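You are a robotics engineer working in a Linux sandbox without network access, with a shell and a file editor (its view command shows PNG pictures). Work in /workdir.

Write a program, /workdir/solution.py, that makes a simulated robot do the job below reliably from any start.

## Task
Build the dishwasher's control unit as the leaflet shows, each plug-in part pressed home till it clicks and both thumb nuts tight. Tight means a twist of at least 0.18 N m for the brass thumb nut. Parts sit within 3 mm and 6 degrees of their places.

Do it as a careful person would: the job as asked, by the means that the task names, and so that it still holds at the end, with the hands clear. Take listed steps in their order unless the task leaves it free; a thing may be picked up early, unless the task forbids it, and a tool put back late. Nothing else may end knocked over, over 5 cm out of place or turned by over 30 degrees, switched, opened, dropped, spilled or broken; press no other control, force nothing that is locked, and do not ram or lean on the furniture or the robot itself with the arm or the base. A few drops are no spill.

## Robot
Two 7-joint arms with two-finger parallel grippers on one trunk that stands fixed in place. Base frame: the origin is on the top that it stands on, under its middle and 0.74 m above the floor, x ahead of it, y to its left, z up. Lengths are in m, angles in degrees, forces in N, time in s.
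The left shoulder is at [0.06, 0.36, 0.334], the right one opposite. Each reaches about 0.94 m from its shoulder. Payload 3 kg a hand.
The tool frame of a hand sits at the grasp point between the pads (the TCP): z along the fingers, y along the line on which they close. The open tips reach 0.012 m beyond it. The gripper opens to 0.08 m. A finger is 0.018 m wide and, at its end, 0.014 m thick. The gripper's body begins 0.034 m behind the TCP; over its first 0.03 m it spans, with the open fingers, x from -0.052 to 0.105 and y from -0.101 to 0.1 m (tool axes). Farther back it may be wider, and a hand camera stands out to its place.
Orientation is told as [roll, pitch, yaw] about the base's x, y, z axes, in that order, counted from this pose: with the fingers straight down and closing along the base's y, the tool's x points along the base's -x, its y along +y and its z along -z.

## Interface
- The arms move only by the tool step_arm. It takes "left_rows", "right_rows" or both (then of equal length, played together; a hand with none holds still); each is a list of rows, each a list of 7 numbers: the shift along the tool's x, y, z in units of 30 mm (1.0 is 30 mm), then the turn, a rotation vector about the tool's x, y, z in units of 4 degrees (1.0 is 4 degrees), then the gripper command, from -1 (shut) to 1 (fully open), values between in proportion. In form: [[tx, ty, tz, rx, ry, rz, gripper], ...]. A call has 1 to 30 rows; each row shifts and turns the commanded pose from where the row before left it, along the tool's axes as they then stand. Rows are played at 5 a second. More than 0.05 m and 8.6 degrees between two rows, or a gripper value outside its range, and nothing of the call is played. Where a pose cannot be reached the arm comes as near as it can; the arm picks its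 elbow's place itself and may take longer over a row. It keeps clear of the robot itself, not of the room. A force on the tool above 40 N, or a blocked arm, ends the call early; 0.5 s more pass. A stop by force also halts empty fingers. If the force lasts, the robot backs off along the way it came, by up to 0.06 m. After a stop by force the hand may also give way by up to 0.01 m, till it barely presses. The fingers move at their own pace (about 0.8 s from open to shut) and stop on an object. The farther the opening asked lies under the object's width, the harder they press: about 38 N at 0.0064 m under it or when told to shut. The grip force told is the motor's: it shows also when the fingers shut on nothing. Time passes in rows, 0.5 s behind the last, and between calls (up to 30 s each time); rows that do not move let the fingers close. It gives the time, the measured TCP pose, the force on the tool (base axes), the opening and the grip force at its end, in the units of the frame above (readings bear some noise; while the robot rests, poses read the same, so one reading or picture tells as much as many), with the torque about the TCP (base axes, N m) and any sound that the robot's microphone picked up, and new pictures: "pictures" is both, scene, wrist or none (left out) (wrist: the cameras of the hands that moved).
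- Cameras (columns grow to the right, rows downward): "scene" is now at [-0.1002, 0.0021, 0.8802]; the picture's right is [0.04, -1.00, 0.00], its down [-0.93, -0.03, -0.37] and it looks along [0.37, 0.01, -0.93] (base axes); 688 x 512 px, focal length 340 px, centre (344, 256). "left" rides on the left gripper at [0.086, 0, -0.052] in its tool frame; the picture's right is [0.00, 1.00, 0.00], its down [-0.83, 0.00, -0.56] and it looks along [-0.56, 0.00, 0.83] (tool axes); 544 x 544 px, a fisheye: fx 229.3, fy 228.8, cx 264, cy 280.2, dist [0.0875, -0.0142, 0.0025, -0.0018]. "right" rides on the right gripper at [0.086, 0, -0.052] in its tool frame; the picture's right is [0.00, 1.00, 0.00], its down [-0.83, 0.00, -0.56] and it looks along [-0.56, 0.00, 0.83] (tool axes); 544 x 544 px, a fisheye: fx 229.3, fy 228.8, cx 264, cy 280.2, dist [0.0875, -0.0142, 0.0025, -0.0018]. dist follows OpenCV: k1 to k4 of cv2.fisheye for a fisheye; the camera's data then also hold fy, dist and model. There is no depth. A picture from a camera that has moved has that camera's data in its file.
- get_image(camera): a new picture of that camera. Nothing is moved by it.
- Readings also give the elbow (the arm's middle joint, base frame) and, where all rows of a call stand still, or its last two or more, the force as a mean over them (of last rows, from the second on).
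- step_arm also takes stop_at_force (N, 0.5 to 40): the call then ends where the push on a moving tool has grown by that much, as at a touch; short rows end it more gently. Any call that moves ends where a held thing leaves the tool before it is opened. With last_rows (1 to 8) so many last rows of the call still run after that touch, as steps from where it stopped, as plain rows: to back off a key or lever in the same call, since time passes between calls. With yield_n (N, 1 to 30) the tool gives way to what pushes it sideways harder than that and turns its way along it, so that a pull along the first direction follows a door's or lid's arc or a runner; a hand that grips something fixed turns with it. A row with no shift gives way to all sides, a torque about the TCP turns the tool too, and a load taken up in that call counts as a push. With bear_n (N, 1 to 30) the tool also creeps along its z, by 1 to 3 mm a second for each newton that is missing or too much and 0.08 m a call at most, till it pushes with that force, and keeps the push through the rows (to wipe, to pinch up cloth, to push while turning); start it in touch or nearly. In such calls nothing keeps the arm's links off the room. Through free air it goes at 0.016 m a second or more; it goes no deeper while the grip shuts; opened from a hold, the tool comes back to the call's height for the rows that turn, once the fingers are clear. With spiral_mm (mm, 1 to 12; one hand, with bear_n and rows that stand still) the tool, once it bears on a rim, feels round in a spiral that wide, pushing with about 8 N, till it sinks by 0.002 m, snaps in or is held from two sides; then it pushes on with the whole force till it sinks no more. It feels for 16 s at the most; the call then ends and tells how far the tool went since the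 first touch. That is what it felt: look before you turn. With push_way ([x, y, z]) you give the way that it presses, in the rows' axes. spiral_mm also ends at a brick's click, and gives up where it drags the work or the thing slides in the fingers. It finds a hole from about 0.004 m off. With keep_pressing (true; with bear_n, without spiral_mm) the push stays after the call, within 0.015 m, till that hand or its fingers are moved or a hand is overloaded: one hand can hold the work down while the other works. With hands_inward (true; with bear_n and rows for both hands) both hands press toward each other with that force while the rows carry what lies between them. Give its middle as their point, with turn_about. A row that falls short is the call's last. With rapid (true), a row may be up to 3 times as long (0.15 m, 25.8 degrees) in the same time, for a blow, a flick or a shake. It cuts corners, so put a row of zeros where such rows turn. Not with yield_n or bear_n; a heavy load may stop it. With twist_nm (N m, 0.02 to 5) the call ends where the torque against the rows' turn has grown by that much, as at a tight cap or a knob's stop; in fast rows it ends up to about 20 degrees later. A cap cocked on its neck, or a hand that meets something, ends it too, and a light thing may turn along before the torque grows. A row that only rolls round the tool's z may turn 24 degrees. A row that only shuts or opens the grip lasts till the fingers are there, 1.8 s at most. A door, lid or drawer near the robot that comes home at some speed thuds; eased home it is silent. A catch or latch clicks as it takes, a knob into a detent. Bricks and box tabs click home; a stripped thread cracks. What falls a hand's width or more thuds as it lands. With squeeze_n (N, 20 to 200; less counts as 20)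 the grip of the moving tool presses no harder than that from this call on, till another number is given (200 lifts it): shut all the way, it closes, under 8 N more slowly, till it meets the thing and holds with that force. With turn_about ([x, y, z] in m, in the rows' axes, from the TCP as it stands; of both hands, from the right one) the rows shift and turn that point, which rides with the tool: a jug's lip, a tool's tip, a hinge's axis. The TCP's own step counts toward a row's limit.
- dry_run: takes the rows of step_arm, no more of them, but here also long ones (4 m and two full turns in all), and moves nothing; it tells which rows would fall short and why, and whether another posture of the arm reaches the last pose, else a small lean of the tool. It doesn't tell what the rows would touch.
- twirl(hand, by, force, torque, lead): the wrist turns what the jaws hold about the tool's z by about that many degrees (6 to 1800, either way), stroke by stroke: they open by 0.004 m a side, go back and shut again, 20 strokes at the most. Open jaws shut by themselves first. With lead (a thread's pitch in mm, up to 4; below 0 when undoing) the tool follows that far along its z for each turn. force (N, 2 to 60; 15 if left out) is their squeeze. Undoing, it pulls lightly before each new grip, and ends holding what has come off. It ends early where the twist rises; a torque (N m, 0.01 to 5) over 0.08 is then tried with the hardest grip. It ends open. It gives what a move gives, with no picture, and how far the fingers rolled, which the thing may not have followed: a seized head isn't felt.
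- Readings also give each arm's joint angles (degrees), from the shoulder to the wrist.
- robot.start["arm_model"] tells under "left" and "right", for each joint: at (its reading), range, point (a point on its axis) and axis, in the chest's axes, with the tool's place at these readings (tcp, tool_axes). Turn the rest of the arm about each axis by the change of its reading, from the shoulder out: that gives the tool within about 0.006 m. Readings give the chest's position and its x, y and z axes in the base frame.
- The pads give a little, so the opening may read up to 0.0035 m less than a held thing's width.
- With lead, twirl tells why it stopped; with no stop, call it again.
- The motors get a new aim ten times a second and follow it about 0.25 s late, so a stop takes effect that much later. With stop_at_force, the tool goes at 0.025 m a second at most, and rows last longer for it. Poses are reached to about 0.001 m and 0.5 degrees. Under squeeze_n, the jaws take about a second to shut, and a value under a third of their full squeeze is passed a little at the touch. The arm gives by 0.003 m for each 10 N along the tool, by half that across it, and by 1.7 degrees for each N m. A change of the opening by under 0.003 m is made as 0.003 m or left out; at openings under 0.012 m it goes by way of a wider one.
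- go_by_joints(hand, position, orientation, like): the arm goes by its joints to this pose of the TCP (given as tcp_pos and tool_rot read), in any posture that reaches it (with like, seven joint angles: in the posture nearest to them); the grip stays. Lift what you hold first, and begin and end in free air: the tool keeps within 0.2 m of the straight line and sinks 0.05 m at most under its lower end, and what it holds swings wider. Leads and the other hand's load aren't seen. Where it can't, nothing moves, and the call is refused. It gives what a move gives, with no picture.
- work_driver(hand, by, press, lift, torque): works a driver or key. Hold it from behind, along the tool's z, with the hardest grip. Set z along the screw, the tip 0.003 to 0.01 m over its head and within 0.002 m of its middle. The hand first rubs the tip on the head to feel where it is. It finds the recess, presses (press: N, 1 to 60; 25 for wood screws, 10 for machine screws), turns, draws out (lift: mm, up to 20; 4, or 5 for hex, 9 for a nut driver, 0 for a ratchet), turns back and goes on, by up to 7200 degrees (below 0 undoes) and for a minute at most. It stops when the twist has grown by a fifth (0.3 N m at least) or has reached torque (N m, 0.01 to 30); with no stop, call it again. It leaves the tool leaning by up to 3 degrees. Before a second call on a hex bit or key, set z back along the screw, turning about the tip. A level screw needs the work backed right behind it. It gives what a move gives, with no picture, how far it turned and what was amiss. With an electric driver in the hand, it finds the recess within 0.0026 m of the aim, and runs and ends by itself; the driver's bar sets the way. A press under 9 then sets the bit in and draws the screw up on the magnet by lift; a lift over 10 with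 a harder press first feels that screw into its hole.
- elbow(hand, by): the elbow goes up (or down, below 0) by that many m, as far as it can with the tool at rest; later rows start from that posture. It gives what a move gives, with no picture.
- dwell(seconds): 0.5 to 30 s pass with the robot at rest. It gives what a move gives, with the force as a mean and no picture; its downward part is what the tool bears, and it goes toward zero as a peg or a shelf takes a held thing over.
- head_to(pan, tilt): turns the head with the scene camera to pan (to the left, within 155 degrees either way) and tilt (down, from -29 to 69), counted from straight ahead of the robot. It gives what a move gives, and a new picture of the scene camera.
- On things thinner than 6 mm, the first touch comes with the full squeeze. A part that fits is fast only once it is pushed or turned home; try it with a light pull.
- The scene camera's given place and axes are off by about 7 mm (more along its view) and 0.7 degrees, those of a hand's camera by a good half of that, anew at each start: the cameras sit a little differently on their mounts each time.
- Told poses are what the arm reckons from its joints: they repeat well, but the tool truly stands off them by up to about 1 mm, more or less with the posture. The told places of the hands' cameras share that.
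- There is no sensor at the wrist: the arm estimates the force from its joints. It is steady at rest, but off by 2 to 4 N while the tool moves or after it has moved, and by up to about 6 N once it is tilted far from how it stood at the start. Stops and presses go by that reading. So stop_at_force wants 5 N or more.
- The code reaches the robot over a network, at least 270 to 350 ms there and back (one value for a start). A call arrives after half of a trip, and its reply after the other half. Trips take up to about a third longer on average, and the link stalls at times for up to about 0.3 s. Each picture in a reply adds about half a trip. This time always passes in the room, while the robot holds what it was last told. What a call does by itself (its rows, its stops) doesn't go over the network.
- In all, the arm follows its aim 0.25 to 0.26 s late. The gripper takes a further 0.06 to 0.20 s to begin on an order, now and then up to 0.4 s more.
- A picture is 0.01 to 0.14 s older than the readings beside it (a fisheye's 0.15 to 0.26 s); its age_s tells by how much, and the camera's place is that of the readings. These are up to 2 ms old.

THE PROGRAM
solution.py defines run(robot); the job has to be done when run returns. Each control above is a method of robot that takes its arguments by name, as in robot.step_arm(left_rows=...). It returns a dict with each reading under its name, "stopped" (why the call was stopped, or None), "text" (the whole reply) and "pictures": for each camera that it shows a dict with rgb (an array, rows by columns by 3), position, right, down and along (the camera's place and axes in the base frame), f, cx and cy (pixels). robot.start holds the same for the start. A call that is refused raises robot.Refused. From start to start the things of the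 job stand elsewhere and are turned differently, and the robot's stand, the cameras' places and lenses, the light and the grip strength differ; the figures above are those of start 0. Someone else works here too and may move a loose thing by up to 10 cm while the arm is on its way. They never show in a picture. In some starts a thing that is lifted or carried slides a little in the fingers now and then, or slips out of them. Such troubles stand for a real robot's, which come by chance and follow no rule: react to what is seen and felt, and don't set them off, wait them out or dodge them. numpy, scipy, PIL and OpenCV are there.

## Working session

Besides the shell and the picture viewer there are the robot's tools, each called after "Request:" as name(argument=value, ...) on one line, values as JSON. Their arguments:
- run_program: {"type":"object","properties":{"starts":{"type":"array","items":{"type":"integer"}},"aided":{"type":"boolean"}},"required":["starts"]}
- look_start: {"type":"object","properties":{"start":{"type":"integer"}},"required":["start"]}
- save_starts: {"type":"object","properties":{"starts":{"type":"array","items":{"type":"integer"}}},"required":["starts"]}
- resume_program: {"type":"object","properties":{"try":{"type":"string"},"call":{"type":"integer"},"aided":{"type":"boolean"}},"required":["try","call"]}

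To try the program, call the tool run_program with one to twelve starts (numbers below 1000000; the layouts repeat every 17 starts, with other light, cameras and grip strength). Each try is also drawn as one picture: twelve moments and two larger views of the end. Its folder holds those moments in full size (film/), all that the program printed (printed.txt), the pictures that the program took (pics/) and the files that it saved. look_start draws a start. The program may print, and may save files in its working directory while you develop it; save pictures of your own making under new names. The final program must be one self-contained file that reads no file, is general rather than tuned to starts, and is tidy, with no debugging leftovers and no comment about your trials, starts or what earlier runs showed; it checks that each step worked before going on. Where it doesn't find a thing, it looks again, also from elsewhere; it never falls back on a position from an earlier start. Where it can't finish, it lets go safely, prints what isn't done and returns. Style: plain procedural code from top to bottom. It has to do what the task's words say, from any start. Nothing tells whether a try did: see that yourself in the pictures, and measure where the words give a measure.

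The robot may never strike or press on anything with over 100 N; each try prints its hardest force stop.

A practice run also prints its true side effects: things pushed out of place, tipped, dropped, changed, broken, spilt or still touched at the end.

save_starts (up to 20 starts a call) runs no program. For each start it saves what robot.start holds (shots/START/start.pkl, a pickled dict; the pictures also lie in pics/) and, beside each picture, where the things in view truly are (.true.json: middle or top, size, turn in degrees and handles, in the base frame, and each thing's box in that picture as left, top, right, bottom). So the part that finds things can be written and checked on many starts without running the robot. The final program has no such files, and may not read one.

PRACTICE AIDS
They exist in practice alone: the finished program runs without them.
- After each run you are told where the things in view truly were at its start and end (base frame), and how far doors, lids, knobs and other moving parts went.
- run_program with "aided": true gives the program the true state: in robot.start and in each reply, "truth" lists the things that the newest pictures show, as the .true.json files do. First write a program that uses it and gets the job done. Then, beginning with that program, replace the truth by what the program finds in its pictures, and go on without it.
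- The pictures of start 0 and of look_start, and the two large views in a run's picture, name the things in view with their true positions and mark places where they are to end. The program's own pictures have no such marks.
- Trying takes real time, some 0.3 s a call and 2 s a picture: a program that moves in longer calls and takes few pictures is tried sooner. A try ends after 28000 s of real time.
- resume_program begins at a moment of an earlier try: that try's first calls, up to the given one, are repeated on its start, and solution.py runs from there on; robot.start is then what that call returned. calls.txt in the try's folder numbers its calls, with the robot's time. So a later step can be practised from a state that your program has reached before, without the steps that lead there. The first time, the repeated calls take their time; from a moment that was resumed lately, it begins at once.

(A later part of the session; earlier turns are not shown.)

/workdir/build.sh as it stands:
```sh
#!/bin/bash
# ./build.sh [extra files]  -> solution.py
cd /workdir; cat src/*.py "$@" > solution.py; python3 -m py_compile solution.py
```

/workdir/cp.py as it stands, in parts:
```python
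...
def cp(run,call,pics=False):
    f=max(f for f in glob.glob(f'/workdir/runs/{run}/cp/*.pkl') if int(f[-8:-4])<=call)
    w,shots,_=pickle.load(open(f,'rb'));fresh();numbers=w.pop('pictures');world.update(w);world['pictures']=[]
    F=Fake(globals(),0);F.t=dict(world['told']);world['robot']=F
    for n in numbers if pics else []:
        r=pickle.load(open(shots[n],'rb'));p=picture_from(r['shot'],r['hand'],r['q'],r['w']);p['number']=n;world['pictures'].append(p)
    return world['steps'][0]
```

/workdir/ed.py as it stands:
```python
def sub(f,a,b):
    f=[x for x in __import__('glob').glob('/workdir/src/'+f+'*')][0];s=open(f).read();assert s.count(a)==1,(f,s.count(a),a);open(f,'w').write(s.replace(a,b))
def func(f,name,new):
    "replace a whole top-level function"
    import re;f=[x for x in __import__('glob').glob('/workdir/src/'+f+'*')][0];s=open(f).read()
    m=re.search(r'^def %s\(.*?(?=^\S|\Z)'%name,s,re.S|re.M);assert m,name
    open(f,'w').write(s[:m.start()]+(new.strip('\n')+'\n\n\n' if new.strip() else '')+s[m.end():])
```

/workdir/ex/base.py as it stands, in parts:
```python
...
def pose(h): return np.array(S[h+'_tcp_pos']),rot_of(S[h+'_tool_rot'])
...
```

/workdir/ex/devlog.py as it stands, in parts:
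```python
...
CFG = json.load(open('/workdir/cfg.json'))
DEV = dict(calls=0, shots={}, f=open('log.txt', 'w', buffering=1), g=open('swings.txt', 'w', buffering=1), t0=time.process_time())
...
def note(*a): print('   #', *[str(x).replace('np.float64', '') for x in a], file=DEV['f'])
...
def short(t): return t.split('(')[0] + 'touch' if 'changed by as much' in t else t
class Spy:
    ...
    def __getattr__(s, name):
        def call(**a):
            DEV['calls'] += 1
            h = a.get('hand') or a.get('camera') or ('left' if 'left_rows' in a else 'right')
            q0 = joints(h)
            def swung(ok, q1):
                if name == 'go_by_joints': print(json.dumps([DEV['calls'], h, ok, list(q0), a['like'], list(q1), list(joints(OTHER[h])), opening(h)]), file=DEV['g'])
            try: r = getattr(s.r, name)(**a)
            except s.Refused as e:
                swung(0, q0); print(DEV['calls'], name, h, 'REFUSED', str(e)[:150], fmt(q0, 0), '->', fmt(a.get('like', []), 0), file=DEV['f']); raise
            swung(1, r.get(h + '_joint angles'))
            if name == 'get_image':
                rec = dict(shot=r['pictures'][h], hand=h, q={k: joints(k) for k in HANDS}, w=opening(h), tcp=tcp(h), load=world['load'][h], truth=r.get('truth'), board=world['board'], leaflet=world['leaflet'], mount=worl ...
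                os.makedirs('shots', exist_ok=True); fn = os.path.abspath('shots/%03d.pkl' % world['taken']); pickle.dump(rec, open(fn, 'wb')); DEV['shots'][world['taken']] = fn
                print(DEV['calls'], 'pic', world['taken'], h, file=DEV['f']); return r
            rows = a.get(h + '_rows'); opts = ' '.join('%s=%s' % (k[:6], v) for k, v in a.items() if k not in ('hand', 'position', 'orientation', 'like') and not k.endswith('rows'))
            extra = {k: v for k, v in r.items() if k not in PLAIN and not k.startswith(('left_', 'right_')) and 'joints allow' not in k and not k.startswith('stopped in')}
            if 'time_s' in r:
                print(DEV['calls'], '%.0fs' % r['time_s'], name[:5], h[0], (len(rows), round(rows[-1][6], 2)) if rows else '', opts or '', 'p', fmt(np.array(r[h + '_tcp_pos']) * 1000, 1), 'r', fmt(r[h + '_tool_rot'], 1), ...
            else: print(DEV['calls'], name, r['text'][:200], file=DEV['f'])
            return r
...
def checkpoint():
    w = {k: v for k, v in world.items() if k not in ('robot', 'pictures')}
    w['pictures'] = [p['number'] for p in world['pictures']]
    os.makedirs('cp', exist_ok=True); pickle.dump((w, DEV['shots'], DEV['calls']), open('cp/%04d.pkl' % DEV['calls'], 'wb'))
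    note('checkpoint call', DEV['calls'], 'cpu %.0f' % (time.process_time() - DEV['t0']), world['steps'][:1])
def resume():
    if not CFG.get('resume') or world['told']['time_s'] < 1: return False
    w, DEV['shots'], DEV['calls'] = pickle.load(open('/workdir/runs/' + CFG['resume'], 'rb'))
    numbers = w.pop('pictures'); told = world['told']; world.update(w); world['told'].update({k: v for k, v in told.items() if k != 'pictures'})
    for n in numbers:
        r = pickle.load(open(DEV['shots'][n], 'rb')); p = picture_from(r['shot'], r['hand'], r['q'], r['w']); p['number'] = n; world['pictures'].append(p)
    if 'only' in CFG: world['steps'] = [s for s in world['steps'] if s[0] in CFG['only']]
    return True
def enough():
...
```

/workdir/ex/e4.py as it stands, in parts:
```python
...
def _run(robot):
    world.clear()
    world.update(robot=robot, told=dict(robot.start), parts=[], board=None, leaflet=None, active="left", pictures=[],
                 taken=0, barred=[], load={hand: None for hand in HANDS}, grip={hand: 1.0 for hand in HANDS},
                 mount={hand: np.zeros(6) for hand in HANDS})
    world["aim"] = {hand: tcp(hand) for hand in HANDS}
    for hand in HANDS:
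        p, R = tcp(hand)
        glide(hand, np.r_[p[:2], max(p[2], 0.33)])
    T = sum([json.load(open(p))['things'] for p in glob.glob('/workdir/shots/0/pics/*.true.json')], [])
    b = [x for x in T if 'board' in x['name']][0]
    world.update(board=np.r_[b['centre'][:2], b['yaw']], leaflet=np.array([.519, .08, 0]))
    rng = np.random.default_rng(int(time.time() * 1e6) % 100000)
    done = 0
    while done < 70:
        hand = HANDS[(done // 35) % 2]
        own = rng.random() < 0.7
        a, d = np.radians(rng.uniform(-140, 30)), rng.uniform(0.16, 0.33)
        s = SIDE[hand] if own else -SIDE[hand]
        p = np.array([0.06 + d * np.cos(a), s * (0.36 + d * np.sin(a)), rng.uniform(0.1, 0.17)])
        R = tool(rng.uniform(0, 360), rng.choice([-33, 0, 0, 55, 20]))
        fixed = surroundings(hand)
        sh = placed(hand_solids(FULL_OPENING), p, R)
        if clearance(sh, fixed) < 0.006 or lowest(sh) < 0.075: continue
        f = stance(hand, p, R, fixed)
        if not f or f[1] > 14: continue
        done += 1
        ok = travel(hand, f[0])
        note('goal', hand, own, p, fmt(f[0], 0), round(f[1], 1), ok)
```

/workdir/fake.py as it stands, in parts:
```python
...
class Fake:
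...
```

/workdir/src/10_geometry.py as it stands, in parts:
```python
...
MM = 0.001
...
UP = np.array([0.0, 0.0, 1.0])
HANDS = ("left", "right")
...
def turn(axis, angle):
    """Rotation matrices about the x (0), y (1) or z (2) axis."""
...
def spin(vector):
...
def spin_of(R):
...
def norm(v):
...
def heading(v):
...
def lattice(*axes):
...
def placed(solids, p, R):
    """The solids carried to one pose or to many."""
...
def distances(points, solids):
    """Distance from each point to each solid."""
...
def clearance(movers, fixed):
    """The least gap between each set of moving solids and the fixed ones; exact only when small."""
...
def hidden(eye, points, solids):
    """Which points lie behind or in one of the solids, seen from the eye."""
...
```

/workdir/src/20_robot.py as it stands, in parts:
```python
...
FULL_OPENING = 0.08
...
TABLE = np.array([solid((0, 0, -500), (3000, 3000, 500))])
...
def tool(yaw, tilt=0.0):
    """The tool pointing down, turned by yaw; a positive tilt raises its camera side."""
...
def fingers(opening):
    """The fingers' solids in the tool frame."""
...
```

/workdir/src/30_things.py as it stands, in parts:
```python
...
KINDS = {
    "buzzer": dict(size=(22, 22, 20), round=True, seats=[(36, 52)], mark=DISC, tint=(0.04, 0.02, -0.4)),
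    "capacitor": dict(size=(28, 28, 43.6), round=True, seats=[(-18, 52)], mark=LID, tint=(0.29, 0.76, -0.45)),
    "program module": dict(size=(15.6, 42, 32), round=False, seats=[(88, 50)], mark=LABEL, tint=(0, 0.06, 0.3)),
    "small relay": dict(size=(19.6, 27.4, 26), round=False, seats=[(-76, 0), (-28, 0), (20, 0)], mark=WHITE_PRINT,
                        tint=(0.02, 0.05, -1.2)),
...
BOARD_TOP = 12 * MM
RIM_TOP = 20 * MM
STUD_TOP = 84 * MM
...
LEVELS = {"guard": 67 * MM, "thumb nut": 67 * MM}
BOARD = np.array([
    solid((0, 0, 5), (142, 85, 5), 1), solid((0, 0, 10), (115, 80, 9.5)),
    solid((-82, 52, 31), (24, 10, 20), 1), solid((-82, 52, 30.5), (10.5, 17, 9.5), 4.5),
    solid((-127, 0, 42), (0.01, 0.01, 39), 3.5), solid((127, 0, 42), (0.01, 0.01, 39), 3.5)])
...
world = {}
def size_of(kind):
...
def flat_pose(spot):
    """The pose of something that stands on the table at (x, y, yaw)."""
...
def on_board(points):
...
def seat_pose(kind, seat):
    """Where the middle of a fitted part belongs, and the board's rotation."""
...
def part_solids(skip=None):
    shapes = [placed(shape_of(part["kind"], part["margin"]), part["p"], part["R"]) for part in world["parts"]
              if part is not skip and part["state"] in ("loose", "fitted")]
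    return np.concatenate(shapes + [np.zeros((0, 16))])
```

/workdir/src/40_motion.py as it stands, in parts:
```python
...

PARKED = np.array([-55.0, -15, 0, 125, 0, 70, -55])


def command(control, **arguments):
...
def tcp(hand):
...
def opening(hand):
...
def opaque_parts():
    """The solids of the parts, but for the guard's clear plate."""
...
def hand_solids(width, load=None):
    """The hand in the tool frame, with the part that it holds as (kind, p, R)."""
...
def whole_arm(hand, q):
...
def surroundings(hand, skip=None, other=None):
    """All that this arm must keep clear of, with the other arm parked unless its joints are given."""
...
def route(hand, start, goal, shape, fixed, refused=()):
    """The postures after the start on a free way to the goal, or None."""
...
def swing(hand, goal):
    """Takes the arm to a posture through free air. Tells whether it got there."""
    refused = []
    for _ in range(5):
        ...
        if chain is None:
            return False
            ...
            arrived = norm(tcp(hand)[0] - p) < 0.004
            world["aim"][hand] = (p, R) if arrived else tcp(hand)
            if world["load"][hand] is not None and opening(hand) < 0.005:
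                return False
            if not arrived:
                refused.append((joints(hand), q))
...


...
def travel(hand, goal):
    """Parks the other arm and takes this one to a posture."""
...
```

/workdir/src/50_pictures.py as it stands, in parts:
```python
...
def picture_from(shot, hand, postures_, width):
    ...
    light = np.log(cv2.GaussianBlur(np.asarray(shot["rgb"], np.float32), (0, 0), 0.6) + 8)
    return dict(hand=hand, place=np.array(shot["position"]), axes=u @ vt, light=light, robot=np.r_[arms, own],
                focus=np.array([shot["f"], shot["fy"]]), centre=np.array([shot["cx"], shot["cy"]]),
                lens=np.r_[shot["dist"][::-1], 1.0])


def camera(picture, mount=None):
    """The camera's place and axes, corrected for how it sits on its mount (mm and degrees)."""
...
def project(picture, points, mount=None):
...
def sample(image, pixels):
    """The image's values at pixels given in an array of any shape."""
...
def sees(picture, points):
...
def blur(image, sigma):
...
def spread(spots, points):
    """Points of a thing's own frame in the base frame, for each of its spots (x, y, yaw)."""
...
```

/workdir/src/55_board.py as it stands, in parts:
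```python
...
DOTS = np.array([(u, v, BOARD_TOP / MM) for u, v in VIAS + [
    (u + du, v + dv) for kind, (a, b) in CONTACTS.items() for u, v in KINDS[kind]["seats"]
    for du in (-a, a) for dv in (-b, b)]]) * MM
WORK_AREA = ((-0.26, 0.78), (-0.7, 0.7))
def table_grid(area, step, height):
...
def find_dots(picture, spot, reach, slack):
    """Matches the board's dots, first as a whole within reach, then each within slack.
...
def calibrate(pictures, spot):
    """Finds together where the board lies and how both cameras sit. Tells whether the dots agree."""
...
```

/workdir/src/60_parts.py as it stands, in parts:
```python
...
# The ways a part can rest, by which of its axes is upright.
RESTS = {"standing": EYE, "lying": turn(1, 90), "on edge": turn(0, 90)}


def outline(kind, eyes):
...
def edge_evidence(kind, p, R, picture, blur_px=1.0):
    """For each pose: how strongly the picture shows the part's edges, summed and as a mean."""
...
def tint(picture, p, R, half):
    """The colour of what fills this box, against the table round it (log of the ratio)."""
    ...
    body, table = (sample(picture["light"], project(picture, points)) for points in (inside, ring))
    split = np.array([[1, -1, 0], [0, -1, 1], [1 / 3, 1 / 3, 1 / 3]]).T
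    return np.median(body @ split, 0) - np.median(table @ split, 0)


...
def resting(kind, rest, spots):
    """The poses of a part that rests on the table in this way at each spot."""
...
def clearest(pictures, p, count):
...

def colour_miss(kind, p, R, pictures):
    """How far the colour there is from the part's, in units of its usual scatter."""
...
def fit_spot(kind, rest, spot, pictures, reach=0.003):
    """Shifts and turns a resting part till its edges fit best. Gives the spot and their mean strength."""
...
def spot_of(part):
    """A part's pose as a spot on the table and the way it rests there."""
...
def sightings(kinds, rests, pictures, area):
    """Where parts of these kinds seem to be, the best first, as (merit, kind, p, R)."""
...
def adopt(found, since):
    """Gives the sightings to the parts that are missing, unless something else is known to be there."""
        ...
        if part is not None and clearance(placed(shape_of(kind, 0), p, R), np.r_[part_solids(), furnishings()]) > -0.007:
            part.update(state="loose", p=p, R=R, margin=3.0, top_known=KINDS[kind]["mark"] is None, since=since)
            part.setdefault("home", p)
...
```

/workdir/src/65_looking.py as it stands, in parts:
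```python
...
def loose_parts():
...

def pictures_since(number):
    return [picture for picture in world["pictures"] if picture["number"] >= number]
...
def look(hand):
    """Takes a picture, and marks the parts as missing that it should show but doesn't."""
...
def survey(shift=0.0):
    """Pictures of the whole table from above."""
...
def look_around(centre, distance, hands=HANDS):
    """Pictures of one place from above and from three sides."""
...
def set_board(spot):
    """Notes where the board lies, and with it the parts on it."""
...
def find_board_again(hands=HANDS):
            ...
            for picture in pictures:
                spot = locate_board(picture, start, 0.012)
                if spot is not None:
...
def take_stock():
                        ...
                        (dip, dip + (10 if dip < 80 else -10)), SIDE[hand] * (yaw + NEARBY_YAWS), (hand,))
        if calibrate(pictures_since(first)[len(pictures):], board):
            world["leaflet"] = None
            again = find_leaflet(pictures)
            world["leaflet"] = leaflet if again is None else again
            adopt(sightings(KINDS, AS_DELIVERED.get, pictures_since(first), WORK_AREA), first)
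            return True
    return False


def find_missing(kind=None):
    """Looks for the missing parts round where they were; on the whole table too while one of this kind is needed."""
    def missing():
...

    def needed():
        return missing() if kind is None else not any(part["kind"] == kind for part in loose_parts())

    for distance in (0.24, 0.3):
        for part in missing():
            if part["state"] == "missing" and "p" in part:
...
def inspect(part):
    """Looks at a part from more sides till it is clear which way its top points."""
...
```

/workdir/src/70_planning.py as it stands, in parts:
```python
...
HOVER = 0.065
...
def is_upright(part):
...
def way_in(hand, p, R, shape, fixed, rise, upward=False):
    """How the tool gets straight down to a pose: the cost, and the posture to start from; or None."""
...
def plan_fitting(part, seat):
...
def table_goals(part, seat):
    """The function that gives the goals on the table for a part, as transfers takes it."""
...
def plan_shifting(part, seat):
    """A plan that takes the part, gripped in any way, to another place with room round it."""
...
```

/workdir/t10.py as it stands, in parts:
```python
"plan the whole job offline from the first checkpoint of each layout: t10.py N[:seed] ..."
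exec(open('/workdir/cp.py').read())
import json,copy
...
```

View /workdir/v/a.png

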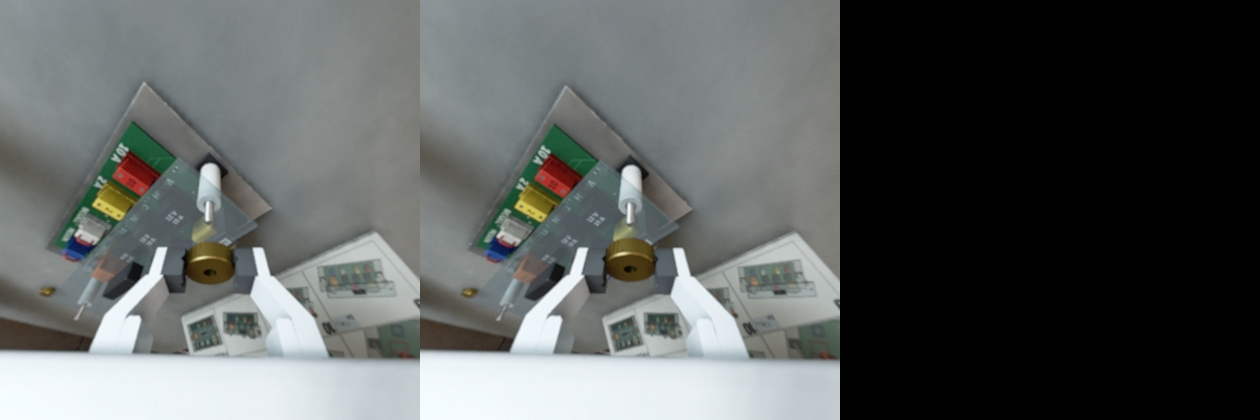

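```bash
cd /workdir && python3 - <<'E'
from ed import *
func('40','command','''
class Dropped(Exception):
    """The part that a hand carried has slipped out of its fingers."""


def command(control, **arguments):
    """Calls one of the robot's controls and keeps its readings."""
    reply = getattr(world["robot"], control)(**arguments)
    world["told"].update({name: value for name, value in reply.items() if name != "pictures"})
    return reply


def check_load(hand):
    if world["load"][hand] and (opening(hand) < 0.007 or "left the tool" in str(world["told"]["stopped"])):
        raise Dropped
''')
sub('40','''            world["aim"][hand] = (p, R) if arrived else tcp(hand)
            if world["load"][hand] is not None and opening(hand) < 0.005:
                return False
''','''            world["aim"][hand] = world["in_air"][hand] = (p, R) if arrived else tcp(hand)
            check_load(hand)
''')
func('40','glide','''
def glide(hand, p=None, R=None, width=None, step=0.025, creep=0.0, rests=0, **options):
    """Moves the tool along a straight line, over the last stretch of length creep very slowly.

    The fingers are told to go to that width. Gives the reply."""
    p0, R0 = world["aim"][hand]
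    p, R = p0 if p is None else p, R0 if R is None else R
    if width is not None:
        world["grip"][hand] = float(np.clip(2 * width / FULL_OPENING - 1, -1, 1))
    twist, length = spin_of(R0.T @ R), norm(p - p0) + 1e-9
    slow = np.linspace(max(1 - creep / length, 0), 1, 1 + int(np.ceil(min(creep, length) / CREEP_STEP)))
    n = int(np.clip(np.ceil(slow[0] * max(length / step, norm(twist) / 6)), 1, 31 - rests - len(slow)))
    shares = np.r_[np.linspace(0, slow[0], n + 1), slow[1:], np.ones(rests)]
    rows = [[*((R0 @ spin(twist * done)).T @ (p - p0) * more / 0.03), *(twist * more / 4), world["grip"][hand]]
            for done, more in zip(shares, np.diff(shares))]
    reply = command("step_arm", **{hand + "_rows": np.array(rows, float).tolist()}, **options)
    arrived = not reply["stopped"] and "bear_n" not in options and norm(tcp(hand)[0] - p) < 0.003
    world["aim"][hand] = (p, R) if arrived else tcp(hand)
    check_load(hand)
    return reply
''')
sub('40','''PARKED = np.array([-55.0, -15, 0, 125, 0, 70, -55])
''','''PARKED = np.array([-55.0, -15, 0, 125, 0, 70, -55])
CREEP_STEP = 0.0012
''')
sub('50','''    return dict(hand=hand, place=np.array(shot["position"]), axes=u @ vt, light=light, robot=np.r_[arms, own],
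                focus=np.array([shot["f"], shot["fy"]]), centre=np.array([shot["cx"], shot["cy"]]),
                lens=np.r_[shot["dist"][::-1], 1.0])''','''    return dict(hand=hand, joints=postures_[hand], robot=np.r_[arms, own], light=light,
                place=np.array(shot["position"]), axes=u @ vt, focus=np.array([shot["f"], shot["fy"]]),
                centre=np.array([shot["cx"], shot["cy"]]), lens=np.r_[shot["dist"][::-1], 1.0])''')
func('55','locate_board','''
def locate_board(picture, spot, reach=0.005):
    """The board's spot as this one picture shows it near the given one, or None."""
    fewest, yaw = 6 if reach < 0.006 else 10, spot[2]
    for slack in (0.002, 0.0012):
        _, k, pixels = find_dots(picture, spot, reach, slack)
        if len(k) < fewest:
            return None

        def misses(x):
            return np.r_[(project(picture, spread(x[None] * [MM, MM, 1], DOTS[k])[0]) - pixels).ravel(), x[2] - yaw]

        fit = least_squares(misses, spot / [MM, MM, 1], loss="cauchy", f_scale=0.7)
        spot, reach = fit.x * [MM, MM, 1], 0.001
    good = (norm(fit.fun[:-1].reshape(-1, 2)) < 1.3).sum()
    return spot if good >= max(fewest, 0.55 * len(k)) else None
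''')
sub('30','part["state"] in ("loose", "fitted")]','part["state"] in ("loose", "astray", "fitted")]')
sub('60','''    split = np.array([[1, -1, 0], [0, -1, 1], [1 / 3, 1 / 3, 1 / 3]]).T
    return np.median(body @ split, 0) - np.median(table @ split, 0)''','''    return np.median(body @ SPLIT, 0) - np.median(table @ SPLIT, 0)''')
sub('60','''"on edge": turn(0, 90)}
''','''"on edge": turn(0, 90)}
SPLIT = np.array([[1, -1, 0], [0, -1, 1], [1 / 3, 1 / 3, 1 / 3]]).T
''')
func('60','colour_miss','''
def tint_miss(kind, tints):
    """How far colours are from the part's, in units of its usual scatter."""
    usual = np.array(KINDS[kind]["tint"])
    scatter = np.r_[np.full(2, 0.07 + 0.16 * norm(usual[:2])), 0.6 if kind == "buzzer" else 0.35]
    return norm((tints - usual) / scatter)


def colour_miss(kind, p, R, pictures):
    tints = [t for t in (tint(picture, p, R, size_of(kind) / 2) for picture in pictures) if t is not None]
    return tint_miss(kind, np.median(tints, 0)) if tints else 9.0
''')
open('src/62_astray.py','w').write('''# ---------------------------------------------------------------- finding a part that fell on the board

CHANGE_STEP = 1.0 * MM
CHANGE_GRID = table_grid(((-0.25, 0.25), (-0.2, 0.2)), CHANGE_STEP, RIM_TOP)


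def change_map(kind, old, new):
    """Where a picture shows something of this kind's colour that the old one of the bare board didn't.

    Gives that (0 to 1) and whether it can be told, as an image in the level of the sockets' rims."""
    views, known = [], 1
    for picture, board, parts in ((old, *world["at_first"]), (new, world["board"], opaque_parts())):
        places = spread(board[None], CHANGE_GRID.reshape(-1, 3)).reshape(CHANGE_GRID.shape)
        views.append(blur(sample(picture["light"], project(picture, places)), 1.0) @ SPLIT.astype(np.float32))
        coarse = places[1::2, 1::2]
        free = ~hidden(camera(picture)[0], coarse.reshape(-1, 3), parts + 0.002 * np.eye(16)[15])
        free = free.reshape(coarse.shape[:2]) & sees(picture, coarse)
        known = known * cv2.resize(free.astype(np.float32), places.shape[1::-1])
    before, after = views
    before += np.median((after - before)[known > 0.5], 0)
    change = np.min([norm((after - np.roll(before, shift, (0, 1))) * [1, 1, 0.6])
                     for shift in lattice([-1, 0, 1], [-1, 0, 1])], 0)
    table = (known > 0.5) & (abs(CHANGE_GRID[..., :2]) > [0.15, 0.09]).any(-1)
    alike = np.exp(-tint_miss(kind, after - np.median(after[table], 0)) ** 2 / 18)
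    return np.dstack([np.clip(change / 0.15 - 0.5, 0, 1) * alike * known, known]).astype(np.float32)


def newness(changes, points):
    """How far the pictures agree that something new is at these points."""
    p, R = flat_pose(world["board"])
    total = 0
    for picture, change in changes:
        eye = camera(picture)[0]
        level = eye + (points - eye) * (eye[2] - RIM_TOP) / np.maximum(eye[2] - points[..., 2:], 0.02)
        total = total + sample(change, ((level - p) @ R - CHANGE_GRID[0, 0])[..., 1::-1] / CHANGE_STEP)
    return total[..., 0] / (total[..., 1] + 1)


def stray_pose(kind, changes):
    """The pose of a part that lies anyhow on or against the board, and how well it fits the pictures."""
    inside = lattice(*[[-0.36, 0, 0.36]] * 3) * size_of(kind) * (0.8 if KINDS[kind]["round"] else 1)
    places = on_board(lattice(np.arange(-0.17, 0.17, 0.004), np.arange(-0.115, 0.115, 0.004), np.arange(0.01, 0.11, 0.004)))
    places = places[np.argsort(-newness(changes, places))[:3000]]
    ball = lattice(*[[-1, 0, 1]] * 3) * 0.3 * size_of(kind).mean()
    middle = places[newness(changes, places[:, None] + ball).mean(1).argmax()]
    pictures = clearest([picture for picture, _ in changes], middle, 7)
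    others = np.r_[TABLE, part_solids(), placed(BOARD[[0, 2, 3]], *flat_pose(world["board"]))]

    def merit(p, R, blur_px):
        sums, lengths = np.sum([edge_evidence(kind, p, R, picture, blur_px) for picture in pictures], 0)
        points = p[:, None] + inside @ R.transpose(0, 2, 1)
        sunk = np.maximum(-distances(points.reshape(-1, 3), others + 0.002 * np.eye(16)[15]).min(1), 0)
        return sums / (lengths + 5) + 2 * newness(changes, points).mean(1) - 800 * sunk.reshape(len(p), -1).mean(1)

    random, best = np.random.default_rng(1), []
    p, R = middle + random.normal(size=(6000, 3)) * 0.004, Rotation.random(6000, random_state=1).as_matrix()
    p[:1500], R[:1500] = p[:1500], turn(2, random.uniform(0, 360, 1500)) @ np.tile(list(RESTS.values()), (500, 1, 1))
    for spread_, kept, blur_px in ((1, 60, 2.5), (0.6, 30, 2), (0.4, 20, 1.5), (0.25, 10, 1), (0.12, 5, 1), (0, 1, 1)):
        merits = merit(p, R, blur_px)
        best = np.argsort(-merits)[:kept]
        noise = random.normal(size=(2, 2400, 3)) * spread_ * (np.arange(2400) >= kept)[:, None]
        p, R = np.resize(p[best], (2400, 3)) + 0.003 * noise[0], spin(10 * noise[1]) @ np.resize(R[best], (2400, 3, 3))
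    return p[0], R[0], merits.max(), newness(changes, p[0] + inside @ R[0].T).mean()


''')
func('65','find_missing','''
def search_table(part, distance):
    """Looks on the table round the place where a missing part was."""
    first = world["taken"]
    pictures = look_around(part["p"], distance)
    area = [(x - 0.6 * distance - 0.03, x + 0.6 * distance + 0.03) for x in part["p"][:2]]
    if pictures:
        adopt(sightings({other["kind"] for other in missing_parts()}, any_rest, pictures, area), first)


def search_board(part):
    """Looks for a missing part on the board, by comparing it with the pictures of the bare board."""
    pairs = []
    for old in sorted(world["bare_board"], key=lambda picture: picture["hand"] != world["active"]):
        hand, q = old["hand"], old["joints"]
        if clearance(whole_arm(hand, q)[5:], surroundings(hand)) > 0.004 and travel(hand, q):
            pairs.append((old, look(hand)))
    if len(pairs) < 3:
        return
    spots = [spot for spot in (locate_board(new, world["board"], 0.012) for _, new in pairs) if spot is not None]
    if spots:
        set_board(np.median(spots, 0))
    p, R, merit, filled = stray_pose(part["kind"], [(new, change_map(part["kind"], old, new)) for old, new in pairs])
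    note("stray", part["kind"], p, R[:, 2].round(2), round(merit, 2), round(filled, 2), [new["number"] for _, new in pairs])
    if filled > 0.25:
        part.update(state="astray", p=p, R=R, margin=2.0)


def find_missing(kind=None):
    """Looks for the missing parts near where they were, and everywhere while one of this kind is needed."""
    def needed():
        return [part for part in missing_parts() if kind in (None, part["kind"]) and "fell" in part or (
            kind in (None, part["kind"]) and not any(other["kind"] == kind for other in loose_parts()))]

    for part in missing_parts():
        if part["state"] == "missing" and "p" in part and (not part.get("sought") or part["kind"] == kind):
            part["sought"] = True
            search_table(part, 0.24)
            if part["state"] == "missing" and part.get("fell"):
                search_board(part)
            if part["state"] == "missing":
                search_table(part, 0.3)
    for shift in (0.03, -0.03):
        if any(kind in (None, part["kind"]) for part in missing_parts()):
            first = world["taken"]
            adopt(sightings({part["kind"] for part in missing_parts()}, any_rest, survey(shift), WORK_AREA), first)
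''')
sub('65','''    def needed():
        return [part for part in missing_parts() if kind in (None, part["kind"]) and "fell" in part or (
            kind in (None, part["kind"]) and not any(other["kind"] == kind for other in loose_parts()))]

''','')
sub('65','''def pictures_since(''','''def missing_parts():
    return [part for part in world["parts"] if part["state"] == "missing"]


def pictures_since(''')
sub('65','''        if calibrate(pictures_since(first)[len(pictures):], board):
''','''        world["bare_board"] = pictures_since(first)[len(pictures):]
        if calibrate(world["bare_board"], board):
''')
sub('65','''pictures_since(first), WORK_AREA), first)
            return True''','''pictures_since(first), WORK_AREA), first)
            world["at_first"] = world["board"], part_solids()
            return True''')
sub('60','''top_known=KINDS[kind]["mark"] is None, since=since)''','''top_known=KINDS[kind]["mark"] is None, since=since,
                        sought=False, fell=False)''')
E
cat > src/80_handling.py <<'E'
# ---------------------------------------------------------------- handling the parts

TOUCH = 7.0
PRESSES = (14.0, 22.0, 30.0)
PITCH = 1.0 * MM
TIGHT = 0.28


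def bar(hand, p, R):
    """Keeps later plans away from a tool pose that didn't work."""
    world["barred"].append((hand, p, R))


def tool_for(hand, p, R):
    """The tool's pose that puts the held part at this pose."""
    _, offset, tilt = world["load"][hand]
    return p - R @ tilt.T @ offset, R @ tilt.T


def held_pose(hand):
    (p, R), (_, offset, tilt) = tcp(hand), world["load"][hand]
    return p + R @ offset, R @ tilt


def height_over(hand, p):
    return tcp(hand)[0][2] - p[2]


def snapped(reply):
    return any(sound in str(reply.get("heard")) for sound in ("snap", "click"))


def rise(hand, **options):
    """Takes the tool straight up to the level at which it last stood in free air."""
    return glide(hand, np.r_[world["aim"][hand][0][:2], world["in_air"][hand][0][2]], **options)


def let_go(hand, width):
    world["load"][hand] = None
    glide(hand, width=width)


def refit(part, picture):
    spot, rest = spot_of(part)
    spot, strength = fit_spot(part["kind"], rest, spot, [picture], 0.003 if part["margin"] < 3 else 0.0045)
    (p,), (R,) = resting(part["kind"], rest, spot[None])
    note("refit", (p - part["p"]) / MM, round(strength, 2))
    part.update(p=p, R=R, margin=1.0)


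def take_hold(part, plan):
    """Brings the fingers round a part and shuts them. Tells whether they hold it."""
    hand, (p, R), (p0, R0) = plan["hand"], plan["grasp"], (part["p"], part["R"])
    carried = hand_solids(plan["width"], plan["load"])
    if not route(hand, plan["before"], plan["after"], carried, surroundings(hand, part)) or not travel(hand, plan["before"]):
        note("no route")
        bar(hand, p, R)
        return False
    above = world["in_air"][hand]
    glide(hand, width=plan["gap"])
    picture = look(hand)
    if part["state"] == "loose":
        refit(part, picture)
    change = part["R"] @ R0.T
    if part["state"] == "missing" or norm(part["p"] - p0) > 0.005 or norm(spin_of(change)) > 8:
        return False
    p, R = part["p"] + change @ (p - p0), change @ R
    if not glide(hand, p + 0.6 * (above[0] - p), R, stop_at_force=TOUCH)["stopped"]:
        glide(hand, p, R, step=0.004, creep=0.004, stop_at_force=TOUCH)
    if norm(tcp(hand)[0] - p) > (0.006 if plan["rough"] else 0.003):
        note("blocked", (tcp(hand)[0] - p) / MM)
        glide(hand, *above)
        bar(hand, p, R)
        part["state"] = "missing" if part["state"] == "astray" else "loose"
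        return False
    glide(hand, width=0)
    if not (0.008 if plan["rough"] else plan["width"] - 0.005) < opening(hand) < plan["width"] + 0.004:
        note("wrong width", opening(hand))
        glide(hand, width=plan["gap"])
        glide(hand, *above)
        bar(hand, p, R)
        part["state"] = "missing"
        return False
    (p, R), tilt = tcp(hand), plan["load"][2]
    world["load"][hand] = (part["kind"], R.T @ (part["p"] - p) * [1, 0, 1], tilt)
    part.update(state="held", R=R @ tilt)
    return True


def set_down(part, plan, goal, certain):
    """Lowers the held part onto the table and lets go. If it isn't certain how it stands, it is looked for anew."""
    hand = plan["hand"]
    p, R = tool_for(hand, *goal)
    glide(hand, np.r_[p[:2], tcp(hand)[0][2]], R)
    if not glide(hand, p + 0.012 * UP, stop_at_force=TOUCH)["stopped"]:
        glide(hand, p - 0.003 * UP, step=CREEP_STEP, stop_at_force=5)
    note("down", (tcp(hand)[0] - p) / MM)
    tipped = (goal[1].T @ UP) @ (part["R"].T @ UP) < 0.7
    part.update(state="loose" if certain else "missing", p=np.r_[held_pose(hand)[0][:2], goal[0][2]], R=goal[1],
                margin=2.0, since=world["taken"], top_known=not (tipped and KINDS[part["kind"]]["mark"]), fell=False)
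    let_go(hand, plan["width"] + 0.01)
    glide(hand, *world["in_air"][hand]) if norm(world["in_air"][hand][0][:2] - p[:2]) > 0.02 else rise(hand)
    picture = look(hand)
    if part["state"] == "loose":
        refit(part, picture)


def push(hand, force, **options):
    """Bears straight down with this force. Tells whether something snapped in."""
    return snapped(glide(hand, rests=6, bear_n=force, push_way=(-UP @ tcp(hand)[1]).tolist(), **options))


def lower(hand, p, R, entry):
    """Lowers the held part towards the tool position p till it touches; its hole begins at entry above p.

    Tells whether the part snapped in."""
    glide(hand, np.r_[p[:2], tcp(hand)[0][2]], R)
    reply = glide(hand, p + (entry + 0.008) * UP, step=0.012, stop_at_force=TOUCH)
    if not reply["stopped"]:
        reply = glide(hand, p - 0.003 * UP, step=0.0015 if entry < 0.03 else 0.003, stop_at_force=TOUCH)
    note("first stop", (tcp(hand)[0] - p) / MM)
    return snapped(reply)


def feel_in(hand, p, heights):
    """Feels for the hole in a narrow and then a wide spiral, while the tool stays over these heights above p.

    Tells whether the part snapped in."""
    for width, height in zip((4, 8), heights):
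        if height_over(hand, p) > height and push(hand, PRESSES[0], spiral_mm=width):
            return True
        note("spiral", (tcp(hand)[0] - p) / MM)
    return False


def plug_in(part, plan, p, R):
    """Presses the held part into its socket till it snaps, at need with the finger tips from above."""
    hand, entry = plan["hand"], RIM_TOP - BOARD_TOP
    home = lower(hand, p, R, entry) or (height_over(hand, p) < entry - 0.0013 and push(hand, PRESSES[0]))
    home = home or feel_in(hand, p, [entry - 0.0022, entry - 0.0015])
    if not home and height_over(hand, p) > entry + 0.006:
        return False
    home = home or any(push(hand, force) for force in PRESSES[1:])
    note("pressed", home, (tcp(hand)[0] - p) / MM)
    if not home and height_over(hand, p) > entry - 0.0015:
        return False
    top = seat_pose(part["kind"], plan["seat"])[0] + size_of(part["kind"])[2] / 2 * UP
    grip, load, level = tcp(hand), world["load"][hand], world["in_air"][hand][0][2]
    let_go(hand, plan["width"] + 0.004)
    rise(hand)
    if not home:
        glide(hand, np.r_[top[:2], level], tool(heading(-R[:, 0])), width=0.006)
        home = snapped(glide(hand, top + 0.011 * UP, step=0.004, creep=0.012, stop_at_force=TOUCH))
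        home = home or any(push(hand, force) for force in PRESSES)
        note("finger tips", home, (tcp(hand)[0] - top) / MM)
        rise(hand)
    if not home:
        glide(hand, np.r_[grip[0][:2], level], grip[1], width=plan["width"] + 0.005)
        glide(hand, grip[0], step=0.004, stop_at_force=TOUCH)
        glide(hand, width=0)
        world["load"][hand] = load
        home = holds_fast(plan)
    return home


def holds_fast(plan):
    """Pulls lightly at a part in its socket. If it stays, it is pressed home and let go."""
    hand = plan["hand"]
    if not glide(hand, tcp(hand)[0] + 0.008 * UP, step=0.001, stop_at_force=6)["stopped"]:
        return False
    note("holds fast")
    push(hand, PRESSES[1])
    let_go(hand, plan["width"] + 0.004)
    rise(hand)
    return True


def slip_over(part, plan, p, R):
    """Lowers the held spacer or guard over the studs and lets go. Tells whether it is down."""
    hand, entry = plan["hand"], STUD_TOP - LEVELS.get(part["kind"], BOARD_TOP)
    lower(hand, p, R, entry)
    feel_in(hand, p, [0.006, 0.006])
    if not -0.0025 < height_over(hand, p) < 0.01:
        return False
    let_go(hand, plan["width"] + 0.006)
    rise(hand)
    return True


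def screw_on(part, plan, p, R):
    """Sets the held nut on its stud and turns it down. Tells whether it is tight."""
    hand = plan["hand"]
    lower(hand, p, R, STUD_TOP - LEVELS["thumb nut"])
    feel_in(hand, p, [0.011, 0.014])
    if not 0.003 < height_over(hand, p) < 0.014:
        return False
    start, turns, tight = tcp(hand)[0], 0.0, False
    world["load"][hand] = None
    for _ in range(14):
        reply = command("twirl", hand=hand, by=540, lead=PITCH / MM, torque=TIGHT)
        turns += reply.get("fingers rolled", 0) / 360
        tight = "torque" in str(reply["stopped"]) and turns > 4.5
        note("twirl", round(turns, 1), (tcp(hand)[0] - p) / MM)
        world["aim"][hand] = tcp(hand)
        glide(hand, np.r_[start[:2], np.clip(start[2] - turns * PITCH, p[2], p[2] + 0.007)], R, plan["width"] + 0.012)
        if tight:
            break
    rise(hand)
    return tight


def check_board(picture):
    """Corrects the board's place by this picture. Tells whether it shows the board well enough."""
    for reach in (0.005, 0.012):
        spot = locate_board(picture, world["board"], reach)
        note("board", None if spot is None else (spot - world["board"]) / [MM, MM, 1])
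        if spot is not None:
            set_board(spot)
            return True
    return False


def put_in(part, plan):
    """Fits the held part. If that fails, it is lifted off again."""
    hand, kind, yaw = plan["hand"], part["kind"], world["board"][2]
    if not (check_board(look(hand)) or world["board_checked"] or kind == "thumb nut"):
        return
    goal = seat_pose(kind, plan["seat"])[0], turn(2, world["board"][2] - yaw) @ plan["goal"][1]
    fitting = {"spacer": slip_over, "guard": slip_over, "thumb nut": screw_on}.get(kind, plug_in)
    if fitting(part, plan, *tool_for(hand, *goal)):
        part.update(state="fitted", p=goal[0], R=goal[1], margin=0.3)
        check_board(look(hand))
    elif world["load"][hand]:
        rise(hand, step=0.012)
    else:
        part.update(state="missing", p=goal[0], fell=True)


def put_aside(part, plan):
    """Sets the held part down where it was taken, or else at any free place on the table."""
    hand, (_, offset, tilt) = plan["hand"], world["load"][plan["hand"]]
    fixed, shape = surroundings(hand), hand_solids(plan["width"] + 0.01)
    if not part.get("fell") and swing(hand, plan["before"]):
        return set_down(part, plan, (part["p"], part["R"]), False)
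    for *middle, yaw, _ in table_goals(part, plan["seat"])(part["R"])[::5]:
        goal = np.array(middle), turn(2, yaw) @ part["R"]
        way = way_in(hand, *tool_for(hand, *goal), shape, fixed, HOVER, True)
        if way and swing(hand, way[1]):
            return set_down(part, plan, goal, False)


def move(part, plan):
    """Carries out a plan. A part that can't be brought to its goal is put aside; one that slips out is missing."""
    hand, in_socket = plan["hand"], part["state"] == "astray" and plan["final"] and KINDS[part["kind"]]["mark"]
    if not take_hold(part, plan):
        return
    try:
        if in_socket and holds_fast(plan):
            part.update(state="fitted", p=plan["goal"][0], R=plan["goal"][1], margin=0.3)
            return
        glide(hand, *world["in_air"][hand], step=0.012)
        arrived = swing(hand, plan["after"])
        if not arrived:
            bar(hand, *tool_for(hand, *plan["goal"]))
        elif plan["final"]:
            put_in(part, plan)
        else:
            set_down(part, plan, plan["goal"], not plan["rough"])
        if part["state"] == "held":
            note("put back", arrived)
            put_aside(part, plan)
            world["board_checked"] = arrived and find_board_again()
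    except Dropped:
        note("lost", held_pose(hand)[0])
        part.update(state="missing", p=held_pose(hand)[0] * [1, 1, 0], fell=True)
        world["load"][hand] = None
        glide(hand, *world["in_air"][hand])
        glide(hand, width=FULL_OPENING)


def plan_rescue(part, seat):
    """A plan for a part that fell on the board: it is fitted if it stands in its seat, else taken to the table."""
    p, R = seat_pose(part["kind"], seat)
    if norm((part["p"] - p)[:2]) > 0.004 or abs(part["R"][2, 2]) < 0.96 or world["rescues"] > 1:
        return plan_shifting(part, seat)
    world["rescues"] += 1
    if not KINDS[part["kind"]]["round"] and abs(part["R"][:, 0] @ R[:, 0]) < 0.98:
        return plan_shifting(part, seat)
    part.update(p=np.r_[p[:2], part["p"][2]], R=R)
    if part["kind"] in ("spacer", "guard") and norm(part["p"] - p) < 0.006:
        part.update(state="fitted", p=p, margin=0.3)
        return None
    return plan_fitting(part, seat)


def fit(kind, seat):
    """Gets a part of this kind into its seat. Tells whether it is there."""
    world.update(barred=[], board_checked=False, rescues=0)
    for _ in range(24):
        checkpoint()
        find_missing(kind)
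        choices = [part for part in world["parts"] if part["kind"] == kind and part["state"] in ("loose", "astray")]
        choices.sort(key=lambda part: (part["state"] == "loose", not is_upright(part),
                                       norm(part["p"] - seat_pose(kind, seat)[0])))
        for part in choices:
            if part["state"] == "loose" and not part["top_known"]:
                inspect(part)
            planner = {"loose": plan_move, "astray": plan_rescue}.get(part["state"])
            plan = planner and planner(part, seat)
            note("plan", kind, seat, part["p"], part["R"][:, 2].round(1), plan and (plan["hand"], plan["final"], plan["rough"] and "rough", round(plan["cost"], 1)))
            if plan:
                move(part, dict(plan, seat=seat))
            if part["state"] == "fitted":
                return True
            if plan or part["state"] == "missing":
                break
        else:
            if not world["barred"]:
                return False
            world["barred"] = []
        if any(world["load"].values()):
            return False
    return False


E
python3 - <<'E'
import sys;sys.path.insert(0,'/workdir')
from ed import *
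sub('90','''    world["aim"] = {hand: tcp(hand) for hand in HANDS}
''','''    world.update(aim={hand: tcp(hand) for hand in HANDS}, in_air={hand: tcp(hand) for hand in HANDS})
''')
s=open('/workdir/ex/devlog.py').read()
s=s.replace("if k not in ('robot', 'pictures')}","if k not in ('robot', 'pictures', 'bare_board')}")
s=s.replace("""    if 'only' in CFG""","""    bare(DEV['shots'])
    if 'only' in CFG""")
s=s.replace("def resume():","""def bare(shots):
    world['bare_board'] = []; world.setdefault('in_air', dict(world['aim']))
    for n in range(14, 24):
        r = pickle.load(open(shots[n], 'rb')); p = picture_from(r['shot'], r['hand'], r['q'], r['w']); p['number'] = n; world['bare_board'].append(p)
    if 'at_first' not in world:
        w = pickle.load(open(sorted(glob.glob(os.path.dirname(shots[14]) + '/../cp/*.pkl'))[0], 'rb'))[0]; keep = world['parts']; world['parts'] = w['parts']; world['at_first'] = w['board'], part_solids(); world['parts'] = keep
def resume():""")
s=s.replace("if not CFG.get('resume') or","if not CFG.get('resume') or")
s+='''
_put_in = put_in
def put_in(part, plan):
    "dev: drop the part over the board on purpose"
    key = (part['kind'], plan['seat'])
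    if CFG.get('drop') and DEV.setdefault('dropped', []).count(key) < CFG['drop']:
        DEV['dropped'].append(key); h = plan['hand']; g = np.random.default_rng(DEV['calls'])
        if g.random() < .6: glide(h, tcp(h)[0] + np.r_[g.normal(size=2) * .02, .02])
        load = world['load'][h]; let_go(h, plan['width'] + .012); world['load'][h] = load; note('DROP'); glide(h, width=0)
    return _put_in(part, plan)
'''
s=s.replace("print(DEV['calls'], 'pic', world['taken'], h, file=DEV['f']); return r","print(DEV['calls'], 'pic', world['taken'], h, file=DEV['f']); return r")
open('/workdir/ex/devlog.py','w').write(s)
s=open('/workdir/cp.py').read()
s=s.replace("F=Fake(globals(),0)","world.setdefault('in_air',dict(world['aim']));F=Fake(globals(),0)")
open('/workdir/cp.py','w').write(s)
s=open('/workdir/fake.py').read()
s=s.replace("s.n+=1\n","s.n+=1;s.t['stopped']=None\n")
open('/workdir/fake.py','w').write(s)
E
./build.sh ex/devlog.py; cat /tmp/a.txt; grep "checkpoint call" runs/010_start29/log.txt | awk '{print $4,$7,$8}' | tr '\n' ' '
```

```text
59 [('buzzer', (36, 62 [('buzzer', (36, 87 [('capacitor', (-18, 106 [('capacitor', (-18, 126 [('capacitor', (-18, 150 [('program module', 171 [('program module', 190 [('program module', 215 [('small relay', 234 [('small relay', 250 [('small relay', 269 [('small relay', 292 [('small relay', 324 [('small relay', 346 [('small relay', 368 [('small relay', 389 [('heater relay', 411 [('yellow fuse', 437 [('yellow fuse', 457 [('red fuse', 475 [('red fuse', 495 [('red fuse', 510 [('red fuse', 531 [('red fuse', 547 [('red fuse', 564 [('red fuse', 582 [('red fuse', 603 [('blue jumper', 621 [('blue jumper', 642 [('white jumper', 661 [('white jumper', 679 [('spacer', (-127, 697 [('spacer', (127, 716 [('guard', (0, 734 [('thumb nut', 761 [('thumb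 nut', 795 [('thumb nut', 801 [('thumb nut', 828 []  
```

```bash
cd /workdir && ls && cat /tmp/a.txt; wc -l src/*.py; cat cfg.json; ps aux | grep python | head
```

```text
__pycache__
ba.py
ba0.pkl
ba8.pkl
build.sh
cal.pkl
cfg.json
cp.py
crop.py
dev.py
dev_draw.py
ed.py
ex
fake.py
fit.pkl
ins.py
lg.sh
m1.py
pics
runs
shot.py
shots
solution.py
src
start0
t1.py
t10.py
t11.py
t11b.py
t12.py
t13.py
t2.py
t3.py
t4.py
t5.py
t6.py
t7.py
t8.py
t9.py
v
vis.py
16:0 169 s 46 moves sma:r!a r!b rM7.5 rT3.9 lF4.1 | hea:rR9.1 lF2.9 | spa:r!b r!b l!a l!b r!b l!b l!b l!a l!b l!b r!b rM5.8 FAIL(0.290,-0.300)
  133 src/10_geometry.py
  108 src/20_robot.py
  109 src/30_things.py
  271 src/40_motion.py
   97 src/50_pictures.py
  150 src/55_board.py
  206 src/60_parts.py
   65 src/62_astray.py
  189 src/65_looking.py
  254 src/70_planning.py
  325 src/80_handling.py
   25 src/90_run.py
 1932 total
{"count":0}
agent     5730  0.0  0.0   7696  3284 ?        S    23:34   0:00 timeout 1500 python3 t10.py 16 2 1 3 0 5 7 8 10 11 12 13 14 15
agent     5788  0.0  0.0   4320  2676 ?        S    23:37   0:00 grep python
```

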